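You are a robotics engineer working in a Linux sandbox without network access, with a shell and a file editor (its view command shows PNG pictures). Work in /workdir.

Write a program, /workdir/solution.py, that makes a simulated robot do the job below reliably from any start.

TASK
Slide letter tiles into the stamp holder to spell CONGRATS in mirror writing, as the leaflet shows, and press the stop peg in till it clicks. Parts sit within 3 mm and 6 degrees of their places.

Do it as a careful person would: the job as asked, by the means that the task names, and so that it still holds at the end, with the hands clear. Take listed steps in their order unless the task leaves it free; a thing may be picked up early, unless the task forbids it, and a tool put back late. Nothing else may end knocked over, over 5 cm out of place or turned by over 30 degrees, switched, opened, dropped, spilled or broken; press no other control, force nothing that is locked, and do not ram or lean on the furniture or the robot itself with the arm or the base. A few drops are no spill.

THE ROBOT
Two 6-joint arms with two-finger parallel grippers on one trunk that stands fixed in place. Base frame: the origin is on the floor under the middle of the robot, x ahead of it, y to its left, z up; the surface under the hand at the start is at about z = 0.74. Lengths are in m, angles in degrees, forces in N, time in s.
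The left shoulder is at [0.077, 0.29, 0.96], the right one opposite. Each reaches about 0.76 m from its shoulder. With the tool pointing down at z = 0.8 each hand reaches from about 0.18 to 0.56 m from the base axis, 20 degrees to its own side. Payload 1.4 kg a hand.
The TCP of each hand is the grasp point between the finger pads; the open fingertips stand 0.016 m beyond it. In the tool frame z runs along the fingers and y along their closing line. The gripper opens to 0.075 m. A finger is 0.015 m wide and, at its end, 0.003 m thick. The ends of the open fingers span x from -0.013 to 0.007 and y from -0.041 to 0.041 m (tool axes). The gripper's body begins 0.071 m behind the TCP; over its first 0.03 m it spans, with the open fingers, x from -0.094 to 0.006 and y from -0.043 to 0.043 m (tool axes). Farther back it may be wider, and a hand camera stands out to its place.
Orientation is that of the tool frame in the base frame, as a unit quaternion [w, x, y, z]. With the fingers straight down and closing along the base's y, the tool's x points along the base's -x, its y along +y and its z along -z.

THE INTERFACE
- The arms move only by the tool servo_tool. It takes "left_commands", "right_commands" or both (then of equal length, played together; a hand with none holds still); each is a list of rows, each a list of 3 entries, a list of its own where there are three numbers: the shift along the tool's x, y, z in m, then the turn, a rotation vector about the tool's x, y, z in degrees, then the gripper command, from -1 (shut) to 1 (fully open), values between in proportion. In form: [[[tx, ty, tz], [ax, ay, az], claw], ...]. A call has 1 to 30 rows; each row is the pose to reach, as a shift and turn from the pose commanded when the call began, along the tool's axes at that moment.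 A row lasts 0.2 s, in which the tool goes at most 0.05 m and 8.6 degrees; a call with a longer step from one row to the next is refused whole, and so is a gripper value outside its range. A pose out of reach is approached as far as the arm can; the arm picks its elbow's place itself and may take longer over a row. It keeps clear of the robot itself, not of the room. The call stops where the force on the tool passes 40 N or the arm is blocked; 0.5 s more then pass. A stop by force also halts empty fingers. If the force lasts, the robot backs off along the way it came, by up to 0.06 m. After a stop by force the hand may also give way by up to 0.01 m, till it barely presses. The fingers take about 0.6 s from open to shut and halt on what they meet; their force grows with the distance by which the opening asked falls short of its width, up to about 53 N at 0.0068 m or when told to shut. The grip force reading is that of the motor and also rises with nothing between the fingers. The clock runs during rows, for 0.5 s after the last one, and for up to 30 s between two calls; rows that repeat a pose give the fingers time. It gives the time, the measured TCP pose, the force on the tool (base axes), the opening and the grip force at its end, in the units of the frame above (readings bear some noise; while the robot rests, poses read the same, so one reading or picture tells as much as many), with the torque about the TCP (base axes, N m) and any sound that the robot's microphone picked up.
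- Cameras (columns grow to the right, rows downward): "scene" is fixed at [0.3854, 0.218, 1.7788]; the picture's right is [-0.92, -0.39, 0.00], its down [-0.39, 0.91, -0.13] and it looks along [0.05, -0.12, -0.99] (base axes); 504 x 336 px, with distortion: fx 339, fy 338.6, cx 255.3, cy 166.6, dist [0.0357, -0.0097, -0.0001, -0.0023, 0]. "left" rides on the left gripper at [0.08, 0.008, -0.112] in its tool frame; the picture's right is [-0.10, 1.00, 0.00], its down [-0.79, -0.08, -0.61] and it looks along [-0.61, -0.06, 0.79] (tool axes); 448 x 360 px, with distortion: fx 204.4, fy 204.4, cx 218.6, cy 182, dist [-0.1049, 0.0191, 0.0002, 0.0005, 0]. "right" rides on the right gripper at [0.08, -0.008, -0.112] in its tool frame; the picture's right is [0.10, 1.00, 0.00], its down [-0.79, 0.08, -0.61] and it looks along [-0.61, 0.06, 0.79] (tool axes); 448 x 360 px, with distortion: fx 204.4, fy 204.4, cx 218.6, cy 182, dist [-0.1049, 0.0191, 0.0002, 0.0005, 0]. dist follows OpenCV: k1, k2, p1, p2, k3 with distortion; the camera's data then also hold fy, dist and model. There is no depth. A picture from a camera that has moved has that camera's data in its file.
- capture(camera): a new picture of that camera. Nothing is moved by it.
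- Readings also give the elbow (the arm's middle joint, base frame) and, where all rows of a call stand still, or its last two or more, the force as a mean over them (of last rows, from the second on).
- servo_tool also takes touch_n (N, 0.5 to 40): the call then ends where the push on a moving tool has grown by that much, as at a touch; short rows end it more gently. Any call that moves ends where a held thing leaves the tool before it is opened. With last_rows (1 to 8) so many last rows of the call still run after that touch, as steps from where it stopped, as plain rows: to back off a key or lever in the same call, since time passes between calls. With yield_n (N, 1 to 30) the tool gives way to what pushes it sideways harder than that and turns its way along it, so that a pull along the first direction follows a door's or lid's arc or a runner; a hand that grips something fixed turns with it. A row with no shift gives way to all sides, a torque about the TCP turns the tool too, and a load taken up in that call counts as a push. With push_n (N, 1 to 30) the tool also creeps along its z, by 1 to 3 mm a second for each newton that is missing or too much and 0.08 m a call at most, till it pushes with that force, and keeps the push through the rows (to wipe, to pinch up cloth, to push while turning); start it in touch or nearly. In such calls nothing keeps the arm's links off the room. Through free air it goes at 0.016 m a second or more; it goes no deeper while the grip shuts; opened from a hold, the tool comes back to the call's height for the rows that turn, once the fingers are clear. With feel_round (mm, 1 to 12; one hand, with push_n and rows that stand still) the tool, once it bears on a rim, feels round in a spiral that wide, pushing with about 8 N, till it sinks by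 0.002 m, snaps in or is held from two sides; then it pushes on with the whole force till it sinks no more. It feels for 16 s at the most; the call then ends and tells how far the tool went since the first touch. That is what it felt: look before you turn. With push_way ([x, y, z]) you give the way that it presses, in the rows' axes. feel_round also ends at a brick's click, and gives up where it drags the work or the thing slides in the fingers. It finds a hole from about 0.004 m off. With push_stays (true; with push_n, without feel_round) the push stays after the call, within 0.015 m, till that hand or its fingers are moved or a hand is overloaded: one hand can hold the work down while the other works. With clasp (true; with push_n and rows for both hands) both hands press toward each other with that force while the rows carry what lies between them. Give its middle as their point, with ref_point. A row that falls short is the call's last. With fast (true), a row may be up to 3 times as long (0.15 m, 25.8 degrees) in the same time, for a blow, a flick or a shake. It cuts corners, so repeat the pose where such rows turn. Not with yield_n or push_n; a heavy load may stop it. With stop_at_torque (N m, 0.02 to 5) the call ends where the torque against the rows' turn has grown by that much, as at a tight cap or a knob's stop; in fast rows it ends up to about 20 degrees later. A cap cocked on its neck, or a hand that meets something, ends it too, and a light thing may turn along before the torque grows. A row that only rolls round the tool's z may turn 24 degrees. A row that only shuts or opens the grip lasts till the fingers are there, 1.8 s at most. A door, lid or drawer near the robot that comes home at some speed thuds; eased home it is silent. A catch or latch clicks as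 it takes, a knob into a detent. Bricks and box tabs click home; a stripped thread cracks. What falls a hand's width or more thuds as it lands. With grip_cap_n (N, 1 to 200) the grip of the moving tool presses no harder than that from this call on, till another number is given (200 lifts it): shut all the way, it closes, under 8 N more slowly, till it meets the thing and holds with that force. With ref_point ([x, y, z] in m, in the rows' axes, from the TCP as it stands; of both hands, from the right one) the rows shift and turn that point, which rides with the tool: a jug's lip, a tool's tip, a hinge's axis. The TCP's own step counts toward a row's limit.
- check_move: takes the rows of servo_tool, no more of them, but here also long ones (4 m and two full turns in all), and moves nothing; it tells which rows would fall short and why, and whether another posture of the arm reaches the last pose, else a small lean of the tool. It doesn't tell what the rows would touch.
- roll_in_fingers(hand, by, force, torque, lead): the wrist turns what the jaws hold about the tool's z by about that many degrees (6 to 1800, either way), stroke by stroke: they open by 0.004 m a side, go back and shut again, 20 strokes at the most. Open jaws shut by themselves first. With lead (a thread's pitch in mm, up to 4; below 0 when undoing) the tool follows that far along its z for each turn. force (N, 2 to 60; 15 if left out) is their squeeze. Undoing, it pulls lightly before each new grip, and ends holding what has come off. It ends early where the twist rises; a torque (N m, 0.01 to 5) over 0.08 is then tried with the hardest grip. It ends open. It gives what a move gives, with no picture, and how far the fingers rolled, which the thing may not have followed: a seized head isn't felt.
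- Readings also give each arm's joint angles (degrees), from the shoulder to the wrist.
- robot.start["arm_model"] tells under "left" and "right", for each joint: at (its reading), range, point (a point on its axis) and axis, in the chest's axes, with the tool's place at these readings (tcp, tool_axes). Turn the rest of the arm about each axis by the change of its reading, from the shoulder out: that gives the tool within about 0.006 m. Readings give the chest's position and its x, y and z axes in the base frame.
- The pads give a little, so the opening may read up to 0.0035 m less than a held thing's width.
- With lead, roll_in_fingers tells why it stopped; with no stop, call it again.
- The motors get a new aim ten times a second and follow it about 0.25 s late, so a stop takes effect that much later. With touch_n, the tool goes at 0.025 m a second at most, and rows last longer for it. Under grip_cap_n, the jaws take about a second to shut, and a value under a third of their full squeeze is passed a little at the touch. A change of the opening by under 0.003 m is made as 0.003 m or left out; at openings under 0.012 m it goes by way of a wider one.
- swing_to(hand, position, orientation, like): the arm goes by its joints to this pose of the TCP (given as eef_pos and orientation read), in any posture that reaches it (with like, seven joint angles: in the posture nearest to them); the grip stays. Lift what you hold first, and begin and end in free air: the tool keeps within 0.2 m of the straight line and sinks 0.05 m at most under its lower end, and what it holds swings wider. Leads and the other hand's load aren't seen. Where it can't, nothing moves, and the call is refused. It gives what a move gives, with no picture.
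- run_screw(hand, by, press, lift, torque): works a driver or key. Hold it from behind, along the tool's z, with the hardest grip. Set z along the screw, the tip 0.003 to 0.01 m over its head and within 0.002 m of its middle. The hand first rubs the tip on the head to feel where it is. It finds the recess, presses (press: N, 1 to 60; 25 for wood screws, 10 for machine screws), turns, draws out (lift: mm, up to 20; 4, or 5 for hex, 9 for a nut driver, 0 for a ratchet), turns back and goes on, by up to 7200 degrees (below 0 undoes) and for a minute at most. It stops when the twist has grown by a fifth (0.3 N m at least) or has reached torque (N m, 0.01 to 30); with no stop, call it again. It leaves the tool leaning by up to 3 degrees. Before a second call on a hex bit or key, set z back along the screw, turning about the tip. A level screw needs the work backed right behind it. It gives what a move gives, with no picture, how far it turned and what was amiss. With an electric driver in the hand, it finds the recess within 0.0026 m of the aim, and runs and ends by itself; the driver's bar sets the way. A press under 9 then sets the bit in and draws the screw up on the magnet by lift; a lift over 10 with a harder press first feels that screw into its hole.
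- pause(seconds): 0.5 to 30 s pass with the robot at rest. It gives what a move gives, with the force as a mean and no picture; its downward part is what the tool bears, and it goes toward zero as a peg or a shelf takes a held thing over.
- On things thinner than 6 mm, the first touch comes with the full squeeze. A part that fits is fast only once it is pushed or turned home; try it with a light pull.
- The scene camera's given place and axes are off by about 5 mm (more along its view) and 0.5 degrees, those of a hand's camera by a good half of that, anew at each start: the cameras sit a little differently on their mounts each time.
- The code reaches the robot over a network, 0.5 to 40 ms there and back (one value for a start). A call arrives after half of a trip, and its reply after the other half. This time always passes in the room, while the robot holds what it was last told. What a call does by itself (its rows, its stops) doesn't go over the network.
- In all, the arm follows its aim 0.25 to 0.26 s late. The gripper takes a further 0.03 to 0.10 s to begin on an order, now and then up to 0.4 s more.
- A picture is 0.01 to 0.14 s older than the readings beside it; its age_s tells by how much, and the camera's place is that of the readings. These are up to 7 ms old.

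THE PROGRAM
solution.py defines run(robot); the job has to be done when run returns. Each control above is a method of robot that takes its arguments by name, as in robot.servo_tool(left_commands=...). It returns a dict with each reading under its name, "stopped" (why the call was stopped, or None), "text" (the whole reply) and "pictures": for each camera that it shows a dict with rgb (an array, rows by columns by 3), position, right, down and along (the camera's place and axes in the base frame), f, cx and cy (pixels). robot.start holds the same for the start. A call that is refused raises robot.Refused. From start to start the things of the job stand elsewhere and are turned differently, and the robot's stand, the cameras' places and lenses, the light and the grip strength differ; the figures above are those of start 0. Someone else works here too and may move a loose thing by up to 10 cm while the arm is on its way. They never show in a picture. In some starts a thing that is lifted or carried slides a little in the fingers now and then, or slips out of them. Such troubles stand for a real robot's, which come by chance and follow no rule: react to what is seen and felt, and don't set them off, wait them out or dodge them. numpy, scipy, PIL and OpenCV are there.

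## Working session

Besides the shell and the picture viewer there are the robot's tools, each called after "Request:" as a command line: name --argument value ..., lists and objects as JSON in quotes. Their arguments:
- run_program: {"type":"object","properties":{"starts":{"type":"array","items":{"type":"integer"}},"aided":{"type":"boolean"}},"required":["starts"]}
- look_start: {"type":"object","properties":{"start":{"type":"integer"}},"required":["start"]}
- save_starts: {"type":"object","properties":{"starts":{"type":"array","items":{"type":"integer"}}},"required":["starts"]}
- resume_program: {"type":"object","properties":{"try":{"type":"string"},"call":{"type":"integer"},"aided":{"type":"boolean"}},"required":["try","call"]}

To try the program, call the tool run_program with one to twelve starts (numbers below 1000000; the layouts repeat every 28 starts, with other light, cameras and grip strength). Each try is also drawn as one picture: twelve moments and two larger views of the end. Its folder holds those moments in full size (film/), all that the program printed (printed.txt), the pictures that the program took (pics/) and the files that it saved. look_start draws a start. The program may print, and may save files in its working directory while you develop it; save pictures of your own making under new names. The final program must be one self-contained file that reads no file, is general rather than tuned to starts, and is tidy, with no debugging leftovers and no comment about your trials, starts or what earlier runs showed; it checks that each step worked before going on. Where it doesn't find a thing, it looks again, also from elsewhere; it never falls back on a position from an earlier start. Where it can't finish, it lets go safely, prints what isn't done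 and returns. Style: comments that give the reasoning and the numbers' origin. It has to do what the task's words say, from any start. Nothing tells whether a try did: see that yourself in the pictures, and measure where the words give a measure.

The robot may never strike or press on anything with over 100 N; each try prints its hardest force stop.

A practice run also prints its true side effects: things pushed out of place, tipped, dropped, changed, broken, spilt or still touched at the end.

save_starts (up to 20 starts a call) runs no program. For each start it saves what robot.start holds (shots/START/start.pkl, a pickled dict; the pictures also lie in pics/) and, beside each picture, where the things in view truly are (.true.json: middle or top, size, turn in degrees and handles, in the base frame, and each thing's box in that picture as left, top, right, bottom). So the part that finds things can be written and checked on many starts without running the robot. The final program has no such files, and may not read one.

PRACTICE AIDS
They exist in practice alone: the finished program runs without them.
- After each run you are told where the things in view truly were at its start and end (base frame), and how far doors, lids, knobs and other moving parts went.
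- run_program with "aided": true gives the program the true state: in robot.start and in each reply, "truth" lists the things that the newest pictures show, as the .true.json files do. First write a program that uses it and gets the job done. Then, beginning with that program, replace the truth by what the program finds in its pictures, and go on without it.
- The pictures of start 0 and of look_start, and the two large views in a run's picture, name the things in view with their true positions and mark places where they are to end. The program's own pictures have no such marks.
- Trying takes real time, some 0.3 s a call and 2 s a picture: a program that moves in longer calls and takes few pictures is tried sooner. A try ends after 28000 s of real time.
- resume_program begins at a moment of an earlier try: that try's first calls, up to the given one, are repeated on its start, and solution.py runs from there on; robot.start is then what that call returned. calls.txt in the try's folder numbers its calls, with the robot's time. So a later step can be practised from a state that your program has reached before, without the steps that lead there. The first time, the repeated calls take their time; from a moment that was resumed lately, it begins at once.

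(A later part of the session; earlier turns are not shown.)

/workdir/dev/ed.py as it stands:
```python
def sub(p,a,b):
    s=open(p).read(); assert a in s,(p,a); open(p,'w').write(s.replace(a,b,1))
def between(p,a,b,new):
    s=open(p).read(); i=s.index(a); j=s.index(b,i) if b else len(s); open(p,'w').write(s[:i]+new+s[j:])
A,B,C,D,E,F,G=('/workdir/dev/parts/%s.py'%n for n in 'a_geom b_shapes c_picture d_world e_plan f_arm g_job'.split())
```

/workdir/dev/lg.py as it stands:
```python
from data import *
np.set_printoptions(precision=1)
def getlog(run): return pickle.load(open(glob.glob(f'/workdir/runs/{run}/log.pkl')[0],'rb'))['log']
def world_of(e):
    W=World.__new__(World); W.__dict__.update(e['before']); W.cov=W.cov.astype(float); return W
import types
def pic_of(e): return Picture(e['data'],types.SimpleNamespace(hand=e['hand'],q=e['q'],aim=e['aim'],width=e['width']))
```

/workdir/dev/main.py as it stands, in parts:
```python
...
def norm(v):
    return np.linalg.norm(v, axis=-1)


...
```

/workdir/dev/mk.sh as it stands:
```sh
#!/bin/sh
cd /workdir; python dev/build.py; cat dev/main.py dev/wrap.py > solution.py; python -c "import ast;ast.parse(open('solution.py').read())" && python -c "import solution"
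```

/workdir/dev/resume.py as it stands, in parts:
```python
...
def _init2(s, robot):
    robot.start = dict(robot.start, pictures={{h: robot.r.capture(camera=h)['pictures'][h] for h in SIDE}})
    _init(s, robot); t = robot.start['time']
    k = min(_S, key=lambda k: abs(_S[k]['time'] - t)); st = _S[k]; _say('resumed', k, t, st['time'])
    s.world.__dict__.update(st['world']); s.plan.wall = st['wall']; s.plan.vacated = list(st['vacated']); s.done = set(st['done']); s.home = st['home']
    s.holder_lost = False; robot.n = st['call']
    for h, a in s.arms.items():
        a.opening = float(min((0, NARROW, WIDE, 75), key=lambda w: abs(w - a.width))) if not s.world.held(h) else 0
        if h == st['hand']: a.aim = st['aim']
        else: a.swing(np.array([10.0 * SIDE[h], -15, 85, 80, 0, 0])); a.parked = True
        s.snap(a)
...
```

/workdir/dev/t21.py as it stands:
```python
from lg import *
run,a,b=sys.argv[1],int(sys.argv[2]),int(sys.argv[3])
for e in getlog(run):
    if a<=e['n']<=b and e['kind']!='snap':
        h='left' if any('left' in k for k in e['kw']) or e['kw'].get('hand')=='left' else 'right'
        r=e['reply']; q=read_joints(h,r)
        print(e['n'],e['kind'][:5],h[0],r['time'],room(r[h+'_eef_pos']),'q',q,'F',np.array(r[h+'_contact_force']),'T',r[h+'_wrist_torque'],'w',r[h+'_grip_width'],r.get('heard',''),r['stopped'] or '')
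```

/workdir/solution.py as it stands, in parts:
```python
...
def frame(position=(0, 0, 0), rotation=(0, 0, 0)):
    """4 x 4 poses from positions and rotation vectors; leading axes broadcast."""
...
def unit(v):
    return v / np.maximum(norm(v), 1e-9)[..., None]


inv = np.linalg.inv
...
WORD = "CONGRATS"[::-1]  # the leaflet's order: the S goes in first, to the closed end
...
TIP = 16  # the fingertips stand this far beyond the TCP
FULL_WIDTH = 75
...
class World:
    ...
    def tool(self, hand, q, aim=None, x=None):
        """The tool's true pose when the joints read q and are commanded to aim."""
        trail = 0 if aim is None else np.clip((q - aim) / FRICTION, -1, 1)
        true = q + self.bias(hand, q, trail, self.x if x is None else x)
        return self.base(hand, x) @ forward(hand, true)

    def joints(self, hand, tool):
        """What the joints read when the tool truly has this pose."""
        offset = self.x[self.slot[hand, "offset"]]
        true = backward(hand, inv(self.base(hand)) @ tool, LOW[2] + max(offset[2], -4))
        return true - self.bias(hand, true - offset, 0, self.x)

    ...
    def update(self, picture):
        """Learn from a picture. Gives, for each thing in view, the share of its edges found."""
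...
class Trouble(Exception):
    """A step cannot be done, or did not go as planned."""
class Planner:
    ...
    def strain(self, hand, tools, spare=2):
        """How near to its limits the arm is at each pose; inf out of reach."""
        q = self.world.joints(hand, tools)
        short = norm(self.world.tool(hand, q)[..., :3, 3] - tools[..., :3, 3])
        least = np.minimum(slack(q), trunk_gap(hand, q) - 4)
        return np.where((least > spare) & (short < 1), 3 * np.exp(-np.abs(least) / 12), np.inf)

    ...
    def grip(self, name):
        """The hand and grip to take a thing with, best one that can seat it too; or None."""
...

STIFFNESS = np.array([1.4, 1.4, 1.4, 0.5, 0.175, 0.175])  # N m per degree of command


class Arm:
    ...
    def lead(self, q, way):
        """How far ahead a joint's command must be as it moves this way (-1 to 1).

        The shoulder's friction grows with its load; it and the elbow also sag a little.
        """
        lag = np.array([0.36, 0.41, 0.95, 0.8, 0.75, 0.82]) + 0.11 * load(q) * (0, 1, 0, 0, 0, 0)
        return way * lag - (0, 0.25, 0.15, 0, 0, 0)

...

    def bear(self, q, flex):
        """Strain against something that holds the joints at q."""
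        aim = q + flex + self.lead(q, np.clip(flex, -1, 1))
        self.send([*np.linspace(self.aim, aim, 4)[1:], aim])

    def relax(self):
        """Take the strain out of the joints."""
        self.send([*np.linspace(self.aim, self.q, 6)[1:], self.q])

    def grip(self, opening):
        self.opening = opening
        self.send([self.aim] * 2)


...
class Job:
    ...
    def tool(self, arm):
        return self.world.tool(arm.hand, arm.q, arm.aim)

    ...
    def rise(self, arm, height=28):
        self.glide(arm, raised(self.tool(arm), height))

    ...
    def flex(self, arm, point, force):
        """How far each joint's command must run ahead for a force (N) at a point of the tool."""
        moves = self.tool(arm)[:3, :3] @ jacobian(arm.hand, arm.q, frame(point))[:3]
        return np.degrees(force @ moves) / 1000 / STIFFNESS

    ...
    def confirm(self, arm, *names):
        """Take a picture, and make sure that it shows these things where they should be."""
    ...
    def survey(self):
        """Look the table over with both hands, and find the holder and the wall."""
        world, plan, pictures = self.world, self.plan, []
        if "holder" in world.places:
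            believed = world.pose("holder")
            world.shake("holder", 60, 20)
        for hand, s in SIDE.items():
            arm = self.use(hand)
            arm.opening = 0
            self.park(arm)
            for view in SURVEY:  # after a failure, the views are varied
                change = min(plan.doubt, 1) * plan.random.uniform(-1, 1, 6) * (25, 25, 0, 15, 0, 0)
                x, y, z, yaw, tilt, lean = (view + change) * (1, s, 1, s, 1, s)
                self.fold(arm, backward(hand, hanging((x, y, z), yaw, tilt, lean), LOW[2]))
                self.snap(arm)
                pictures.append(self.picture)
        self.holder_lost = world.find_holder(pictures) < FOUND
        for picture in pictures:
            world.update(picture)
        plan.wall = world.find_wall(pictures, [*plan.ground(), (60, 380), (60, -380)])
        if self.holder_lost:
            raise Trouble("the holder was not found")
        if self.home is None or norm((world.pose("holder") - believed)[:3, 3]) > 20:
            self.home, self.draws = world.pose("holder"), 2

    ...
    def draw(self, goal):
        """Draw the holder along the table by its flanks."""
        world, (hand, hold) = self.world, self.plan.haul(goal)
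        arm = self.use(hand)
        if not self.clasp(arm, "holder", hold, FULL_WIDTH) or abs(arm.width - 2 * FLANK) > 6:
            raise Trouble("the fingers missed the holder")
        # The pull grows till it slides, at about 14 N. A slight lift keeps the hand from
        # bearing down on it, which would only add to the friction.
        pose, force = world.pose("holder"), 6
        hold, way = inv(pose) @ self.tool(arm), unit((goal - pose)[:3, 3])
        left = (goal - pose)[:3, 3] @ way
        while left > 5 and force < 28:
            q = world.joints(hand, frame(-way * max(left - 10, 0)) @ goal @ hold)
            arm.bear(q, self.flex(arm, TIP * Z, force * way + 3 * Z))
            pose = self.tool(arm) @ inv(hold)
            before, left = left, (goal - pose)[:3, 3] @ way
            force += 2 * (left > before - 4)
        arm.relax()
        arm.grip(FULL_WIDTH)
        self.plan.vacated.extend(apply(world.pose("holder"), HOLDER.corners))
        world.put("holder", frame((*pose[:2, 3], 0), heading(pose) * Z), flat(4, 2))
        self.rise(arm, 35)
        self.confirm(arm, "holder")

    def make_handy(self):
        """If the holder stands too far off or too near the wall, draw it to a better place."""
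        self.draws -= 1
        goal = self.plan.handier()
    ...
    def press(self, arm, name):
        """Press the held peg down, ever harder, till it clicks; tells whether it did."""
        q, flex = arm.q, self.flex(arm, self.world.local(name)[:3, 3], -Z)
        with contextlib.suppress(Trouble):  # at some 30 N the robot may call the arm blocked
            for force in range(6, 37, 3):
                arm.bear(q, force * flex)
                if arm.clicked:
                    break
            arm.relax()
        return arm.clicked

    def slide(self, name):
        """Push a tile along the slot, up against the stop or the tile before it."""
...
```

View /workdir/dev/m.png

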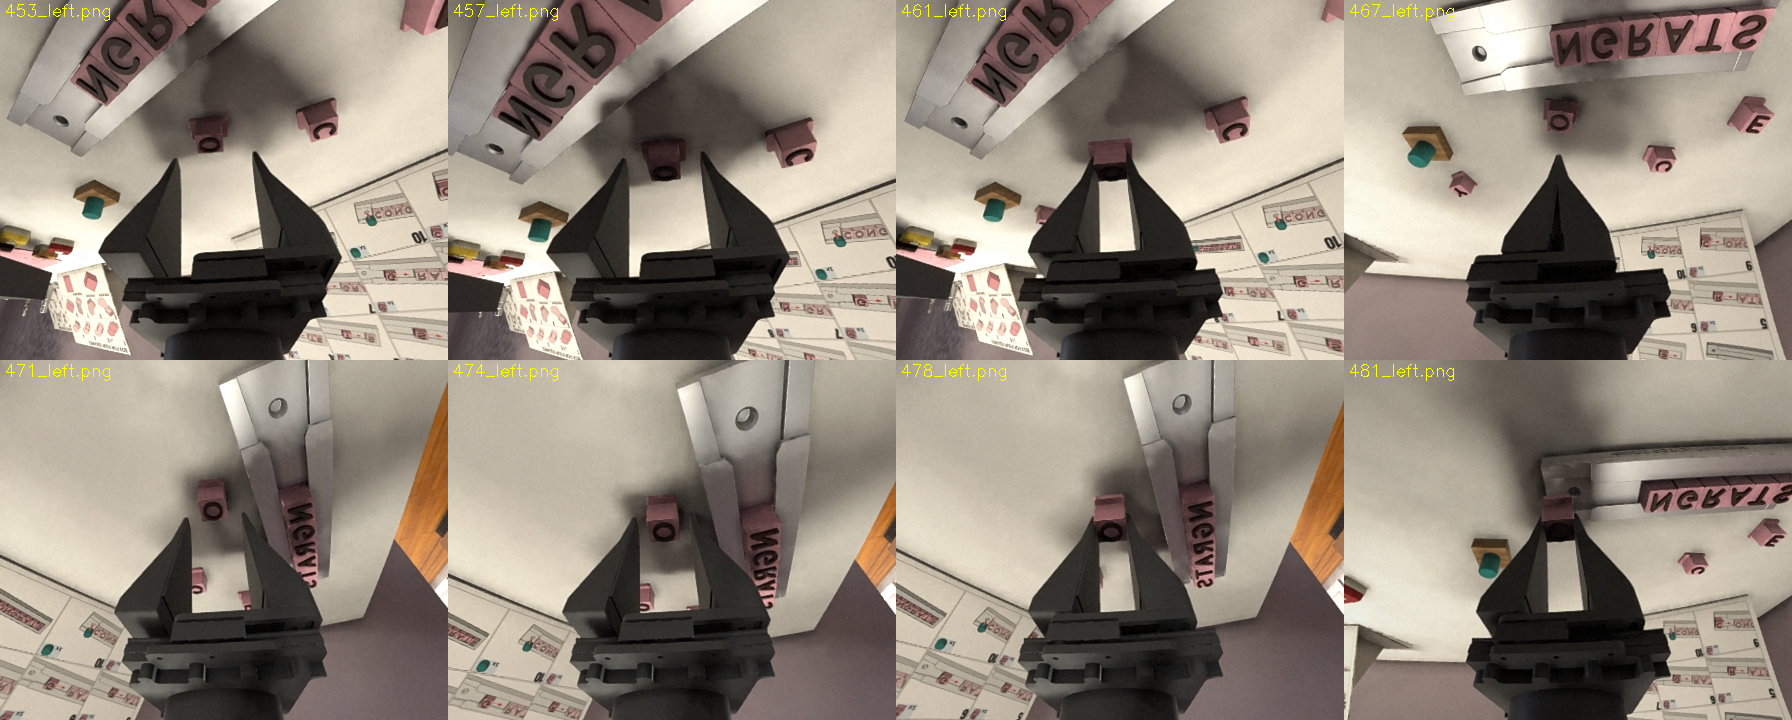

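```bash
cd /workdir/dev; cat > e1.py <<'EOF'
from ed import *
sub(F,'''STIFFNESS = np.array([1.4, 1.4, 1.4, 0.5, 0.175, 0.175])  # N m per degree of command
''','''# N m per degree by which a joint's command leads it, from force readings under strain.
STIFFNESS = np.array([1.4, 1.4, 1.4, 0.175, 0.175, 0.175])
MOST_FLEX = np.array([15, 15, 15, 11, 11, 11])  # with more, the robot calls the arm blocked
''')
sub(F,'''    def bear(self, q, flex):
        """Strain against something that holds the joints at q."""
        aim = q + flex + self.lead(q, np.clip(flex, -1, 1))
''','''    def bear(self, q, flex, way):
        """Strain against something that holds the joints near q; they are to give this way."""
        aim = q + np.clip(flex, -MOST_FLEX, MOST_FLEX) + self.lead(q, np.clip(way, -1, 1))
''')
between(G,'''        # The pull grows till it slides''','''        arm.relax()
        arm.grip(FULL_WIDTH)''','''        # It weighs about 17 N. With a third of that taken off, some 5 N make it slide.
        pose, pull = world.pose("holder"), 2
        hold, way = inv(pose) @ self.tool(arm), unit((goal - pose)[:3, 3])
        left = (goal - pose)[:3, 3] @ way
        while left > 5 and pull < 14:
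            q = world.joints(hand, frame(-way * max(left - 10, 0)) @ goal @ hold)
            arm.bear(q, self.flex(arm, TIP * Z, pull * way + 6 * Z), 5 * (q - arm.q))
            pose = self.tool(arm) @ inv(hold)
            before, left = left, (goal - pose)[:3, 3] @ way
            pull += left > before - 4
''')
sub(G,'''        self.rise(arm, 35)
        self.confirm(arm, "holder")

    def make_handy''','''        self.rise(arm, 35)
        self.confirm(arm, "holder")
        if (goal - world.pose("holder"))[:3, 3] @ way > 25:
            raise Trouble("the holder did not come all the way")

    def make_handy''')
sub(G,'self.home, self.draws = world.pose("holder"), 2','self.home, self.draws = world.pose("holder"), 3')
sub(G,'''                arm.bear(q, force * flex)
''','''                arm.bear(q, force * flex, force * flex)
''')
EOF
python e1.py; sed -i "s/s.holder_lost = False; robot.n = st\['call'\]/s.holder_lost = False; robot.n = st['call']; s.draws = 3 * (not st['done'])/" resume.py; cat >> resume.py <<'EOF'
import os
if os.environ.get('STOP'): open('/workdir/solution.py','a').write('''
_mh = Job.make_handy
def _mh2(s):
    _mh(s); s.done.update([*WORD, 'peg'])
Job.make_handy = _mh2
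''')
EOF
STOP=1 python resume.py 032_start63:S:132 028_start50:S:61; rm -f ../trace.txt
```

```text
032_start63:S:132 call 132 time 247.3
028_start50:S:61 call 61 time 108.1
```

Request:
resume_program --try "032_start63" --call 132 --aided true

```text
start 63: the program ran to its end; ended at 354 s after 72 calls; force stops 0; side effects: none; picture: runs/033_start63/film.png
truly, at the start (base frame, m): stamp holder middle [0.627, 0.096, 0.751], turned -31.0 degrees; letter s tile middle [0.464, -0.039, 0.752], turned -97.0 degrees; letter t tile middle [0.271, -0.117, 0.752], turned -110.0 degrees; letter a tile middle [0.533, -0.014, 0.752], turned -72.0 degrees; letter r tile middle [0.227, -0.025, 0.752], turned 124.0 degrees; letter g tile middle [0.395, 0.113, 0.752], turned -82.0 degrees; letter n tile middle [0.382, -0.114, 0.752], turned -140.0 degrees; letter o tile middle [0.39, -0.213, 0.752], turned 130.0 degrees; letter c tile middle [0.283, -0.054, 0.752], turned -84.0 degrees; teal stop peg middle [0.278, -0.275, 0.761], turned 145.0 degrees; letter y tile middle [0.332, -0.24, 0.752], turned -119.0 degrees; peg block middle [0.278, -0.275, 0.747], turned -125.0 degrees; letter e tile middle [0.516, 0.042, 0.752], turned -144.0 degrees; stamp leaflet middle [0.678, -0.24, 0.873], turned -143.0 degrees
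truly, at the end (base frame, m): stamp holder middle [0.635, 0.094, 0.751], turned -31.0 degrees; letter s tile middle [0.464, -0.039, 0.752], turned -97.0 degrees; letter t tile middle [0.271, -0.117, 0.752], turned -110.0 degrees; letter a tile middle [0.533, -0.014, 0.752], turned -72.0 degrees; letter r tile middle [0.227, -0.025, 0.752], turned 124.0 degrees; letter g tile middle [0.395, 0.113, 0.752], turned -82.0 degrees; letter n tile middle [0.382, -0.114, 0.752], turned -140.0 degrees; letter o tile middle [0.39, -0.213, 0.752], turned 130.0 degrees; letter c tile middle [0.283, -0.054, 0.752], turned -84.0 degrees; teal stop peg middle [0.278, -0.275, 0.761], turned 145.0 degrees; peg block middle [0.278, -0.275, 0.747], turned -125.0 degrees; letter y tile middle [0.332, -0.24, 0.752], turned -119.0 degrees
```

Request:
resume_program --try "028_start50" --call 61 --aided true

```text
start 50: the program ran to its end; ended at 207 s after 68 calls; force stops 0; side effects: none; picture: runs/034_start50/film.png
truly, at the start (base frame, m): stamp holder middle [0.516, 0.223, 0.751], turned 46.0 degrees; letter s tile middle [0.603, -0.083, 0.752], turned -122.0 degrees; letter t tile middle [0.415, 0.084, 0.752], turned 143.0 degrees; letter a tile middle [0.251, -0.296, 0.752], turned 177.0 degrees; letter r tile middle [0.447, -0.2, 0.752], turned 76.0 degrees; letter g tile middle [0.411, -0.041, 0.752], turned 161.0 degrees; letter n tile middle [0.547, 0.01, 0.752], turned -126.0 degrees; letter o tile middle [0.445, 0.025, 0.752], turned 74.0 degrees; letter c tile middle [0.29, -0.092, 0.752], turned -86.0 degrees; teal stop peg middle [0.247, -0.175, 0.761], turned 148.0 degrees; peg block middle [0.247, -0.175, 0.747], turned -122.0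 degrees; letter y tile middle [0.368, -0.205, 0.752], turned -119.0 degrees; letter e tile middle [0.552, 0.078, 0.752], turned -144.0 degrees; red velvet bar middle [0.152, -0.4, 0.753], turned -126.0 degrees; stamp leaflet middle [0.681, -0.208, 0.873], turned -137.0 degrees
truly, at the end (base frame, m): stamp holder middle [0.514, 0.213, 0.751], turned 45.0 degrees; letter s tile middle [0.603, -0.083, 0.752], turned -122.0 degrees; letter t tile middle [0.415, 0.084, 0.752], turned 143.0 degrees; letter a tile middle [0.251, -0.296, 0.752], turned 177.0 degrees; letter r tile middle [0.447, -0.2, 0.752], turned 76.0 degrees; letter g tile middle [0.35, -0.002, 0.752], turned 102.0 degrees; letter n tile middle [0.547, 0.01, 0.752], turned -126.0 degrees; letter o tile middle [0.445, 0.025, 0.752], turned 74.0 degrees; letter c tile middle [0.29, -0.092, 0.752], turned -86.0 degrees; teal stop peg middle [0.247, -0.175, 0.761], turned 148.0 degrees; red velvet bar middle [0.152, -0.4, 0.753], turned -126.0 degrees; letter y tile middle [0.368, -0.205, 0.752], turned -119.0 degrees; peg block middle [0.247, -0.175, 0.747], turned -122.0 degrees
```

```bash
cd /workdir/dev; for r in 033_start63 034_start50; do cut -c1-130 ../runs/$r/trace.txt | sed 's/  */ /g' | head -24; done; python t21.py 033_start63 146 200 | grep servo | sed 's/  */ /g; s/ T \[.*//' | cut -c1-140 | head -44
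```

```text
resumed 032_start63:S:132 247.3 247.3
 135 _init2 l w0.0 F [ 0.5 -0.4 0.5] strain [-0. 0. -0.1 0.2 0. -0.1]
 137 _init2 r w0.0 F [-5.9 -4.3 -1.2] strain [-0.3 1.7 -1.5 -0.5 -0.8 0.7]
== draw [] at call 137
 144 approach l holder w74.9 share 0.83 h 0.83 est [-0. 0. 0. 0. 0. 0.] true [0. 0.] z0 yaw0 tilt0 F [-3.9 0. -0.8] strain 
 148 approach l holder w74.9 share 0.93 h 0.93 est [-0. 0. 0. 0. 0. 0.] true [0. 0.] z0 yaw0 tilt0 F [-2.4 0.9 1.3] strain 
 154 approach l holder w74.9 share 0.94 h 0.94 est [ 0. -0. 0. 0. 0. -0.] true [0. 0.] z0 yaw0 tilt0 F [-3. 0.8 1.1] strain 
 171 draw l w74.9 F [-0.4 -0.4 -2.2] strain [ 0.1 -1.8 -1.2 0.8 0.1 0.1]
== draw [] at call 171
 174 approach l holder w74.9 share 0.82 h 0.82 est [0. 0. 0. 0. 0. 0.] true [0. 0.] z0 yaw0 tilt0 F [0.6 0.5 0.2] strain [-0.2 -0.
 178 approach l holder w74.9 share 0.86 h 0.86 est [-0. -0. 0. 0. 0. 0.] true [0. 0.] z0 yaw0 tilt0 F [1.3 0.1 1.7] strain [ 0
 199 draw l w74.9 F [-0.7 0.8 -1.8] strain [ 0.1 -2.2 -0.9 0.8 0.2 0. ]
end {'holder': [49.0, -79.0, 0.0]}
cpu 8 calls 202
resumed 028_start50:S:61 108.1 108.1
 64 _init2 l w0.0 F [ 1.3 -0.4 1. ] strain [ 0. 0.1 -0.1 0. -0.2 0. ]
 66 _init2 r w0.0 F [-4. -3.6 -0.8] strain [-0.4 1. -0.5 -1.2 -0.8 0.9]
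== draw [] at call 66
 73 approach l holder w75.0 share 0.95 h 0.95 est [-0. -0. 0. 0. 0. -0.] true [0. 0.] z0 yaw0 tilt0 F [-1. -0.5 -0.5] strain 
 76 approach l holder w75.0 share 0.94 h 0.94 est [ 0. 0. 0. 0. 0. -0.] true [0. 0.] z0 yaw0 tilt0 F [-0.2 0.9 1.5] strain 
 82 approach l holder w75.0 share 0.90 h 0.90 est [0. 0. 0. 0. 0. 0.] true [0. 0.] z0 yaw0 tilt0 F [-3.3 1.7 0.4] strain [-0.4 
 101 draw l w75.0 F [ 0.5 -0.4 -2.4] strain [-0. -1.8 -0.8 0.6 -0.1 0.1]
== draw [] at call 101
 104 approach l holder w75.0 share 0.94 h 0.94 est [ 0. -0. 0. 0. 0. -0.] true [0. 0.] z0 yaw0 tilt0 F [-1.5 0.6 -0.2] strain 
 107 approach l holder w75.0 share 0.96 h 0.96 est [ 0. -0. 0. 0. 0. 0.] true [0. 0.] z0 yaw0 tilt0 F [-0.5 -0.3 2.7] strain 
 124 draw l w75.0 F [-0.1 0.2 -1.8] strain [-0.1 -2.1 -1.3 0.8 -0. 0.1]
end {'holder': [-2.0, -10.0, 0.0]}
cpu 6 calls 127
146 servo l 277.9 [531.2 202.6 25.5] q [-11.8 52.3 78.1 33.5 4.8 19.5] F [-2.5 1.1 1.4]
149 servo l 280.6 [535.2 200.3 27.6] q [-11.9 52.4 77.4 33.4 4.8 19.5] F [-4.8 1.4 1.5]
150 servo l 282.2 [536.2 199.1 27.8] q [-12. 52.4 77.3 33.2 4.8 19. ] F [-2.2 1.7 1.4]
151 servo l 283.7 [533.1 199.1 27.6] q [-12.1 52.5 77.2 34.1 4.8 19.4] F [-3.5 1. 0.5]
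155 servo l 287.1 [533.2 198.9 27.7] q [-12.3 52.5 77.2 34. 4.5 19.6] F [-6.3 1.5 1.2]
156 servo l 288.4 [533. 199.1 30.9] q [-12.3 50.5 80.5 30.9 4.4 19.5] F [10.6 -1.8 -6. ]
157 servo l 289.7 [530.1 198.4 30.4] q [-12.2 50.2 81. 30.9 4.8 18.9] F [10.6 -1.5 -6.8]
158 servo l 291.0 [525. 198.7 29.9] q [-12.3 49.6 82.2 30.7 4.8 18.8] F [10.2 -2. -6.6]
159 servo l 292.4 [521.4 199.2 30.1] q [-12.4 48.7 84. 29.7 4.7 18.7] F [10.9 -1.8 -6.3]
160 servo l 293.7 [514.2 199.9 29.6] q [-12.5 47.8 85.6 29.6 4.6 18.5] F [10.4 -0.8 -6.9]
161 servo l 295.0 [506.2 200.3 29.7] q [-12.7 46.5 88.2 28.6 4.5 18.2] F [11.9 -1.2 -6.4]
162 servo l 296.4 [497. 201.1 29.6] q [-12.9 44.8 91.2 27.3 4.4 17.9] F [ 9.7 -0.3 -6.7]
163 servo l 297.7 [488.2 201.4 29.6] q [-13.1 43.2 94.3 25.8 4.3 17.6] F [ 9.9 -0.7 -7. ]
164 servo l 299.0 [480.6 201.3 29.5] q [-13.3 41.8 97. 24.4 4.2 17.2] F [10.7 -0.9 -7.3]
165 servo l 300.3 [471.2 201.7 29.3] q [-13.6 40.3 99.7 23.3 4.1 16.9] F [10.6 -0.1 -6.7]
166 servo l 301.6 [464.9 201.3 29.4] q [-13.8 39.2 101.7 22.4 4.2 16.7] F [11.1 -0.9 -6.6]
167 servo l 303.4 [466.9 202.4 28.2] q [-13.6 39.4 101.7 21.8 4. 16.6] F [ 0.8 0.1 -3.5]
168 servo l 304.3 [465.8 203. 28.1] q [-13.6 39.4 101.7 22.1 4.1 16.7] F [-0.5 -0.2 -0.4]
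169 servo l 306.4 [465.5 205.4 62.5] q [-13.3 35.2 99.7 28.5 4. 16.7] F [-1.8 -0.4 -2.5]
172 servo l 311.1 [516.9 177.9 62.3] q [-13.6 36.5 101.6 10.8 7.5 14.3] F [1.9 0. 0.5]
175 servo l 313.9 [515.3 173.5 58.9] q [-14.2 36.9 101.6 10.5 7.5 14.3] F [-0.2 0.7 1.1]
176 servo l 316.4 [516.8 174.1 30.4] q [-13.9 40.7 103.2 4.8 8. 14.2] F [1.9 0.1 1.2]
179 servo l 318.8 [516.7 174.1 30.2] q [-13.9 40.7 103.2 4.8 7.9 14.2] F [ 0.1 -0.2 4.8]
180 servo l 320.1 [517.7 171.4 32.4] q [-14.3 41.2 101.1 7.5 7.9 14.5] F [-10.5 5. -1.5]
181 servo l 321.4 [518. 171.3 33. ] q [-14.3 41.2 101. 7.6 7.9 14.5] F [-11.2 5.1 -1.1]
182 servo l 322.7 [520.4 170. 33. ] q [-14.3 41.5 100.4 7.7 7.9 14.6] F [-10.6 5.8 -1.2]
183 servo l 324.1 [527.6 165. 33.7] q [-14.7 42.3 99.3 6.8 8. 14.6] F [-10.3 5.7 -3.5]
184 servo l 325.4 [535. 159.5 33.7] q [-15.1 43.5 97.2 7.1 8. 14.3] F [-9.2 4.8 -4.8]
185 servo l 326.7 [543.8 153.5 34. ] q [-15.5 45.1 94.4 7.9 7.8 13.8] F [-8.8 4.6 -5.2]
186 servo l 328.0 [552.5 145.9 34.1] q [-16.1 46.9 91. 9.3 7.6 13.3] F [-9.8 5.2 -5.7]
187 servo l 329.4 [561.8 138.1 34.6] q [-16.6 48.9 86.9 11.2 7.3 12.9] F [-9.8 5.4 -6.4]
188 servo l 330.7 [571.6 130.5 34.7] q [-17.2 51.1 82.6 13.3 7.1 12.6] F [-10. 5.9 -5.8]
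189 servo l 332.0 [581.1 124.1 35. ] q [-17.5 53.2 78.6 14.9 7. 12.1] F [-10.2 6.4 -5.8]
190 servo l 333.3 [590.9 116.4 35.3] q [-18. 55.7 73.6 17.3 6.7 11.6] F [-10.3 5.3 -5.5]
191 servo l 334.7 [601.3 109. 35.6] q [-18.4 58.6 67.9 20.1 6.5 11.3] F [-12.7 6.7 -5.8]
192 servo l 336.0 [612. 100.6 35.7] q [-18.9 61.9 61.4 23.3 6.3 11. ] F [-11.6 6.3 -5.6]
193 servo l 337.3 [621.4 92.4 36.1] q [-19.4 65.1 55.1 26.1 6.1 10.4] F [-13. 7.1 -6.8]
194 servo l 338.6 [630. 85.8 36.1] q [-19.7 68.2 49. 28.9 5.9 10. ] F [-14.4 6.5 -6.4]
195 servo l 340.4 [630.4 87.4 33.8] q [-19.6 68.8 48.2 29.3 5.9 10.1] F [ 9.2 -3.1 2.5]
196 servo l 341.5 [625.3 89.2 26.6] q [-19.6 68.7 49.6 29. 5.9 10.1] F [ 6.1 -1.2 -0.1]
197 servo l 343.6 [626.6 91.2 61.5] q [-19.4 66. 46.9 34.3 5.8 10.2] F [-2.6 -0.1 -3.1]
200 servo l 351.4 [332.2 320. 358.4] q [ 3.9 -13.7 91.6 70.5 -1. -2.1] F [ 0. -1.1 -1. ]
```

```bash
cd /workdir/dev; python - <<'EOF'
from lg import *
for run in ('028_start50','034_start50'):
    last=None
    for e in getlog(run):
        if e['kind']=='snap' and 'G' in e['T'] and e['n']<130:
            p=e['T']['G'][0]
            if last is None or norm(p-last)>3: print(run,e['n'],e['where'],p)
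            last=p
EOF
grep -l "== drag" ../runs/02[89]*/trace.txt ../runs/03*/trace.txt | sed 's#../runs/##; s#/trace.txt##' | tr '\n' ' '; cd ..; sh dev/mk.sh; rm -f trace.txt
```

```text
028_start50 8 survey [411. -41.  12.]
028_start50 54 survey [350.  -2.  12.]
034_start50 64 _init2 [350.  -2.  12.]
028_start32 028_start46 029_start34 029_start36 029_start39 029_start43 030_start39 030_start44 030_start47 030_start48 030_start49 
```

Request:
run_program --starts '[91,78,67,71,60,74]'

```text
start 91: the program ran to its end; ended at 2202 s after 1332 calls; force stops 2, the hardest at 40 N; side effects: none; picture: runs/035_start91/film.png
truly, at the start (base frame, m): stamp holder middle [0.627, 0.096, 0.751], turned -31.0 degrees; letter s tile middle [0.464, -0.039, 0.752], turned -97.0 degrees; letter t tile middle [0.271, -0.117, 0.752], turned -110.0 degrees; letter a tile middle [0.533, -0.014, 0.752], turned -72.0 degrees; letter r tile middle [0.227, -0.025, 0.752], turned 124.0 degrees; letter g tile middle [0.395, 0.113, 0.752], turned -82.0 degrees; letter n tile middle [0.382, -0.114, 0.752], turned -140.0 degrees; letter o tile middle [0.39, -0.213, 0.752], turned 130.0 degrees; letter c tile middle [0.283, -0.054, 0.752], turned -84.0 degrees; teal stop peg middle [0.278, -0.275, 0.761], turned 145.0 degrees; letter y tile middle [0.332, -0.24, 0.752], turned -119.0 degrees; peg block middle [0.278, -0.275, 0.747], turned -125.0 degrees; letter e tile middle [0.516, 0.042, 0.752], turned -144.0 degrees; stamp leaflet middle [0.678, -0.24, 0.873], turned -143.0 degrees
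truly, at the end (base frame, m): stamp holder middle [0.57, 0.125, 0.751], turned -31.0 degrees; letter s tile middle [0.492, 0.171, 0.766], turned -31.0 degrees; letter t tile middle [0.511, 0.16, 0.766], turned -31.0 degrees; letter a tile middle [0.53, 0.149, 0.766], turned -31.0 degrees; letter r tile middle [0.549, 0.138, 0.766], turned -31.0 degrees; letter g tile middle [0.567, 0.126, 0.766], turned -31.0 degrees; letter n tile middle [0.586, 0.115, 0.766], turned -31.0 degrees; letter o tile middle [0.605, 0.103, 0.766], turned 149.0 degrees; letter c tile middle [0.623, 0.092, 0.766], turned -31.0 degrees; teal stop peg middle [0.256, -0.321, 0.755], turned 137.0 degrees; peg block middle [0.279, -0.277, 0.747], turned -126.0 degrees; letter y tile middle [0.332, -0.24, 0.752], turned -119.0 degrees
truly, parts that move: pink box inner wall turns from 90 (shut) to 0 (open) degrees: -0 at the start, -0 to -0 on the way, -0 at the end
T stopped short of its place
A stopped short of its place
R stopped short of its place
stopped in row 5 (left hand): the force on the tool passed its limit at 40 N (the readings are from after the stop); the commanded pose is now the measured one
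stopped in row 3 (left hand): the force on the tool passed its limit at 40 N (the readings are from after the stop); the commanded pose is now the measured one
peg did not go into its seat
peg did not go into its seat
peg did not go into its seat
peg is not where it should be
peg was not found
peg was not found
peg was not found
peg was not found
Not put in: peg

start 78: the program ran to its end; ended at 1364 s after 852 calls; force stops 0; side effects: none; picture: runs/035_start78/film.png
truly, at the start (base frame, m): stamp holder middle [0.516, 0.223, 0.751], turned 46.0 degrees; letter s tile middle [0.603, -0.083, 0.752], turned -122.0 degrees; letter t tile middle [0.415, 0.084, 0.752], turned 143.0 degrees; letter a tile middle [0.251, -0.296, 0.752], turned 177.0 degrees; letter r tile middle [0.447, -0.2, 0.752], turned 76.0 degrees; letter g tile middle [0.411, -0.041, 0.752], turned 161.0 degrees; letter n tile middle [0.547, 0.01, 0.752], turned -126.0 degrees; letter o tile middle [0.445, 0.025, 0.752], turned 74.0 degrees; letter c tile middle [0.29, -0.092, 0.752], turned -86.0 degrees; teal stop peg middle [0.247, -0.175, 0.761], turned 148.0 degrees; peg block middle [0.247, -0.175, 0.747], turned -122.0 degrees; letter y tile middle [0.368, -0.205, 0.752], turned -119.0 degrees; letter e tile middle [0.552, 0.078, 0.752], turned -144.0 degrees; red velvet bar middle [0.152, -0.4, 0.753], turned -126.0 degrees
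truly, at the end (base frame, m): stamp holder middle [0.515, 0.221, 0.751], turned 45.0 degrees; letter s tile middle [0.451, 0.158, 0.766], turned -135.0 degrees; letter t tile middle [0.466, 0.174, 0.766], turned 45.0 degrees; letter a tile middle [0.482, 0.189, 0.766], turned 45.0 degrees; letter r tile middle [0.498, 0.204, 0.766], turned 45.0 degrees; letter g tile middle [0.513, 0.22, 0.766], turned 45.0 degrees; letter n tile middle [0.529, 0.235, 0.766], turned 45.0 degrees; letter o tile middle [0.544, 0.25, 0.766], turned -135.0 degrees; letter c tile middle [0.56, 0.266, 0.766], turned 45.0 degrees; teal stop peg middle [0.577, 0.282, 0.761], turned -138.0 degrees; letter y tile middle [0.368, -0.205, 0.752], turned -119.0 degrees; peg block middle [0.246, -0.175, 0.747], turned -122.0 degrees
truly, parts that move: pink box inner wall turns from 90 (shut) to 0 (open) degrees: -0 at the start, -0 to -0 on the way, -0 at the end; pink box wall top turns from 90 (shut) to 0 (open) degrees: -0 at the start, -0 to -0 on the way, -0 at the end; pink box front wall turns from 90 (shut) to 0 (open) degrees: -0 at the start, -0 to -0 on the way, -0 at the end; pink box left front ear turns from 90 (shut) to 0 (open) degrees: -0 at the start, -0 to -0 on the way, -0 at the end
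G did not go into its seat

start 67: the program ran to its end; ended at 944 s after 584 calls; force stops 0; side effects: none; picture: runs/035_start67/film.png
truly, at the start (base frame, m): stamp holder middle [0.465, 0.056, 0.751], turned 44.0 degrees; letter s tile middle [0.715, 0.059, 0.752], turned -139.0 degrees; letter t tile middle [0.339, -0.165, 0.752], turned 14.0 degrees; letter a tile middle [0.354, -0.052, 0.752], turned 102.0 degrees; letter r tile middle [0.509, 0.189, 0.752], turned 120.0 degrees; letter g tile middle [0.565, 0.022, 0.752], turned 103.0 degrees; letter n tile middle [0.489, -0.1, 0.752], turned -140.0 degrees; letter o tile middle [0.531, -0.051, 0.752], turned -86.0 degrees; letter c tile middle [0.435, 0.181, 0.752], turned 132.0 degrees; teal stop peg middle [0.262, -0.08, 0.761], turned 142.0 degrees; peg block middle [0.262, -0.08, 0.747], turned -128.0 degrees; letter y tile middle [0.438, -0.134, 0.752], turned -119.0 degrees; lemon bar middle [0.159, -0.265, 0.753], turned -139.0 degrees; red velvet bar middle [0.223, -0.329, 0.753], turned -126.0 degrees; letter e tile middle [0.622, 0.148, 0.752], turned -144.0 degrees; blondie middle [0.156, -0.389, 0.753], turned -143.0 degrees
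truly, at the end (base frame, m): stamp holder middle [0.465, 0.056, 0.751], turned 44.0 degrees; letter s tile middle [0.4, -0.007, 0.766], turned -136.0 degrees; letter t tile middle [0.416, 0.008, 0.766], turned 44.0 degrees; letter a tile middle [0.431, 0.023, 0.766], turned 44.0 degrees; letter r tile middle [0.447, 0.039, 0.766], turned 44.0 degrees; letter g tile middle [0.463, 0.054, 0.766], turned 44.0 degrees; letter n tile middle [0.478, 0.069, 0.766], turned -136.0 degrees; letter o tile middle [0.494, 0.084, 0.766], turned 44.0 degrees; letter c tile middle [0.51, 0.099, 0.766], turned 44.0 degrees; teal stop peg middle [0.527, 0.116, 0.761], turned -83.0 degrees; red velvet bar middle [0.223, -0.329, 0.753], turned -126.0 degrees; blondie middle [0.156, -0.389, 0.753], turned -143.0 degrees; lemon bar middle [0.159, -0.265, 0.753], turned -139.0 degrees

start 71: the program ran to its end; ended at 974 s after 568 calls; force stops 0; side effects: none; picture: runs/035_start71/film.png
truly, at the start (base frame, m): stamp holder middle [0.472, 0.013, 0.751], turned -140.0 degrees; letter s tile middle [0.626, -0.023, 0.752], turned -91.0 degrees; letter t tile middle [0.37, 0.11, 0.752], turned 95.0 degrees; letter a tile middle [0.48, 0.141, 0.752], turned 165.0 degrees; letter r tile middle [0.314, 0.044, 0.752], turned 48.0 degrees; letter g tile middle [0.55, 0.198, 0.752], turned 98.0 degrees; letter n tile middle [0.591, -0.077, 0.752], turned -133.0 degrees; letter o tile middle [0.676, 0.087, 0.752], turned -60.0 degrees; letter c tile middle [0.436, -0.22, 0.752], turned 131.0 degrees; teal stop peg middle [0.277, -0.093, 0.761], turned 159.0 degrees; letter y tile middle [0.438, -0.134, 0.752], turned -119.0 degrees; peg block middle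 [0.277, -0.093, 0.747], turned -111.0 degrees; red velvet bar middle [0.223, -0.329, 0.753], turned -126.0 degrees; lemon bar middle [0.159, -0.265, 0.753], turned -139.0 degrees; blondie middle [0.156, -0.389, 0.753], turned -143.0 degrees; stamp leaflet middle [0.687, -0.248, 0.873], turned -133.0 degrees
truly, at the end (base frame, m): stamp holder middle [0.472, 0.013, 0.751], turned -140.0 degrees; letter s tile middle [0.541, 0.071, 0.766], turned -140.0 degrees; letter t tile middle [0.524, 0.057, 0.766], turned -140.0 degrees; letter a tile middle [0.507, 0.043, 0.766], turned -140.0 degrees; letter r tile middle [0.49, 0.029, 0.766], turned -140.0 degrees; letter g tile middle [0.474, 0.015, 0.766], turned -140.0 degrees; letter n tile middle [0.457, 0.001, 0.766], turned -140.0 degrees; letter o tile middle [0.44, -0.013, 0.766], turned 40.0 degrees; letter c tile middle [0.424, -0.027, 0.766], turned -140.0 degrees; teal stop peg middle [0.405, -0.042, 0.761], turned 109.0 degrees; red velvet bar middle [0.223, -0.329, 0.753], turned -126.0 degrees; blondie middle [0.156, -0.389, 0.753], turned -143.0 degrees; lemon bar middle [0.159, -0.265, 0.753], turned -139.0 degrees

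start 60: the program ran to its end; ended at 1016 s after 597 calls; force stops 0; side effects: none; picture: runs/035_start60/film.png
truly, at the start (base frame, m): stamp holder middle [0.508, 0.036, 0.751], turned -139.0 degrees; letter s tile middle [0.692, 0.061, 0.752], turned -125.0 degrees; letter t tile middle [0.578, -0.095, 0.752], turned 7.0 degrees; letter a tile middle [0.621, -0.009, 0.752], turned 113.0 degrees; letter r tile middle [0.519, 0.143, 0.752], turned -43.0 degrees; letter g tile middle [0.633, 0.193, 0.752], turned 26.0 degrees; letter n tile middle [0.432, -0.102, 0.752], turned -170.0 degrees; letter o tile middle [0.565, 0.188, 0.752], turned 45.0 degrees; letter c tile middle [0.375, 0.036, 0.752], turned -69.0 degrees; teal stop peg middle [0.328, -0.024, 0.761], turned 154.0 degrees; peg block middle [0.328, -0.024, 0.747], turned -116.0 degrees; letter y tile middle [0.474, -0.17, 0.752], turned -119.0 degrees; lemon bar middle [0.194, -0.301, 0.753], turned -139.0 degrees; red velvet bar middle [0.258, -0.364, 0.753], turned -126.0 degrees; blondie middle [0.191, -0.424, 0.753], turned -143.0 degrees; stamp leaflet middle [0.701, -0.29, 0.873], turned -147.0 degrees
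truly, at the end (base frame, m): stamp holder middle [0.508, 0.036, 0.751], turned -139.0 degrees; letter s tile middle [0.576, 0.095, 0.766], turned -139.0 degrees; letter t tile middle [0.56, 0.081, 0.766], turned -139.0 degrees; letter a tile middle [0.543, 0.067, 0.766], turned -139.0 degrees; letter r tile middle [0.526, 0.053, 0.766], turned -139.0 degrees; letter g tile middle [0.51, 0.038, 0.766], turned -139.0 degrees; letter n tile middle [0.494, 0.024, 0.766], turned 41.0 degrees; letter o tile middle [0.477, 0.01, 0.766], turned 41.0 degrees; letter c tile middle [0.46, -0.004, 0.766], turned -139.0 degrees; teal stop peg middle [0.442, -0.02, 0.761], turned 149.0 degrees; red velvet bar middle [0.258, -0.364, 0.753], turned -126.0 degrees; lemon bar middle [0.194, -0.301, 0.753], turned -139.0 degrees; blondie middle [0.191, -0.424, 0.753], turned -143.0 degrees; letter y tile middle [0.474, -0.17, 0.752], turned -119.0 degrees
A is not where it should be

start 74: the program ran to its end; ended at 1155 s after 678 calls; force stops 0; side effects: none; picture: runs/035_start74/film.png
truly, at the start (base frame, m): stamp holder middle [0.41, 0.071, 0.751], turned -121.0 degrees; letter s tile middle [0.66, 0.102, 0.752], turned -164.0 degrees; letter t tile middle [0.355, -0.107, 0.752], turned 30.0 degrees; letter a tile middle [0.477, -0.084, 0.752], turned -100.0 degrees; letter r tile middle [0.601, -0.05, 0.752], turned 24.0 degrees; letter g tile middle [0.178, -0.203, 0.752], turned 159.0 degrees; letter n tile middle [0.407, -0.059, 0.752], turned 130.0 degrees; letter o tile middle [0.606, 0.266, 0.752], turned -91.0 degrees; letter c tile middle [0.708, 0.134, 0.752], turned 42.0 degrees; teal stop peg middle [0.229, -0.16, 0.761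], turned 112.0 degrees; peg block middle [0.229, -0.16, 0.747], turned -158.0 degrees; letter y tile middle [0.403, -0.17, 0.752], turned -119.0 degrees; red velvet bar middle [0.187, -0.364, 0.753], turned -126.0 degrees; letter e tile middle [0.587, 0.113, 0.752], turned -144.0 degrees
truly, at the end (base frame, m): stamp holder middle [0.41, 0.072, 0.751], turned -121.0 degrees; letter s tile middle [0.455, 0.149, 0.766], turned 59.0 degrees; letter t tile middle [0.445, 0.13, 0.766], turned -121.0 degrees; letter a tile middle [0.434, 0.111, 0.766], turned -121.0 degrees; letter r tile middle [0.423, 0.093, 0.766], turned -121.0 degrees; letter g tile middle [0.411, 0.074, 0.766], turned -121.0 degrees; letter n tile middle [0.4, 0.055, 0.766], turned 59.0 degrees; letter o tile middle [0.389, 0.036, 0.766], turned -121.0 degrees; letter c tile middle [0.378, 0.018, 0.766], turned -121.0 degrees; teal stop peg middle [0.365, -0.003, 0.761], turned -40.0 degrees; red velvet bar middle [0.187, -0.364, 0.753], turned -126.0 degrees; peg block middle [0.229, -0.159, 0.747], turned -158.0 degrees; letter y tile middle [0.403, -0.17, 0.752], turned -119.0 degrees
stopped in row 7 (left hand): the held thing left the tool; the commanded pose is now the measured one
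```

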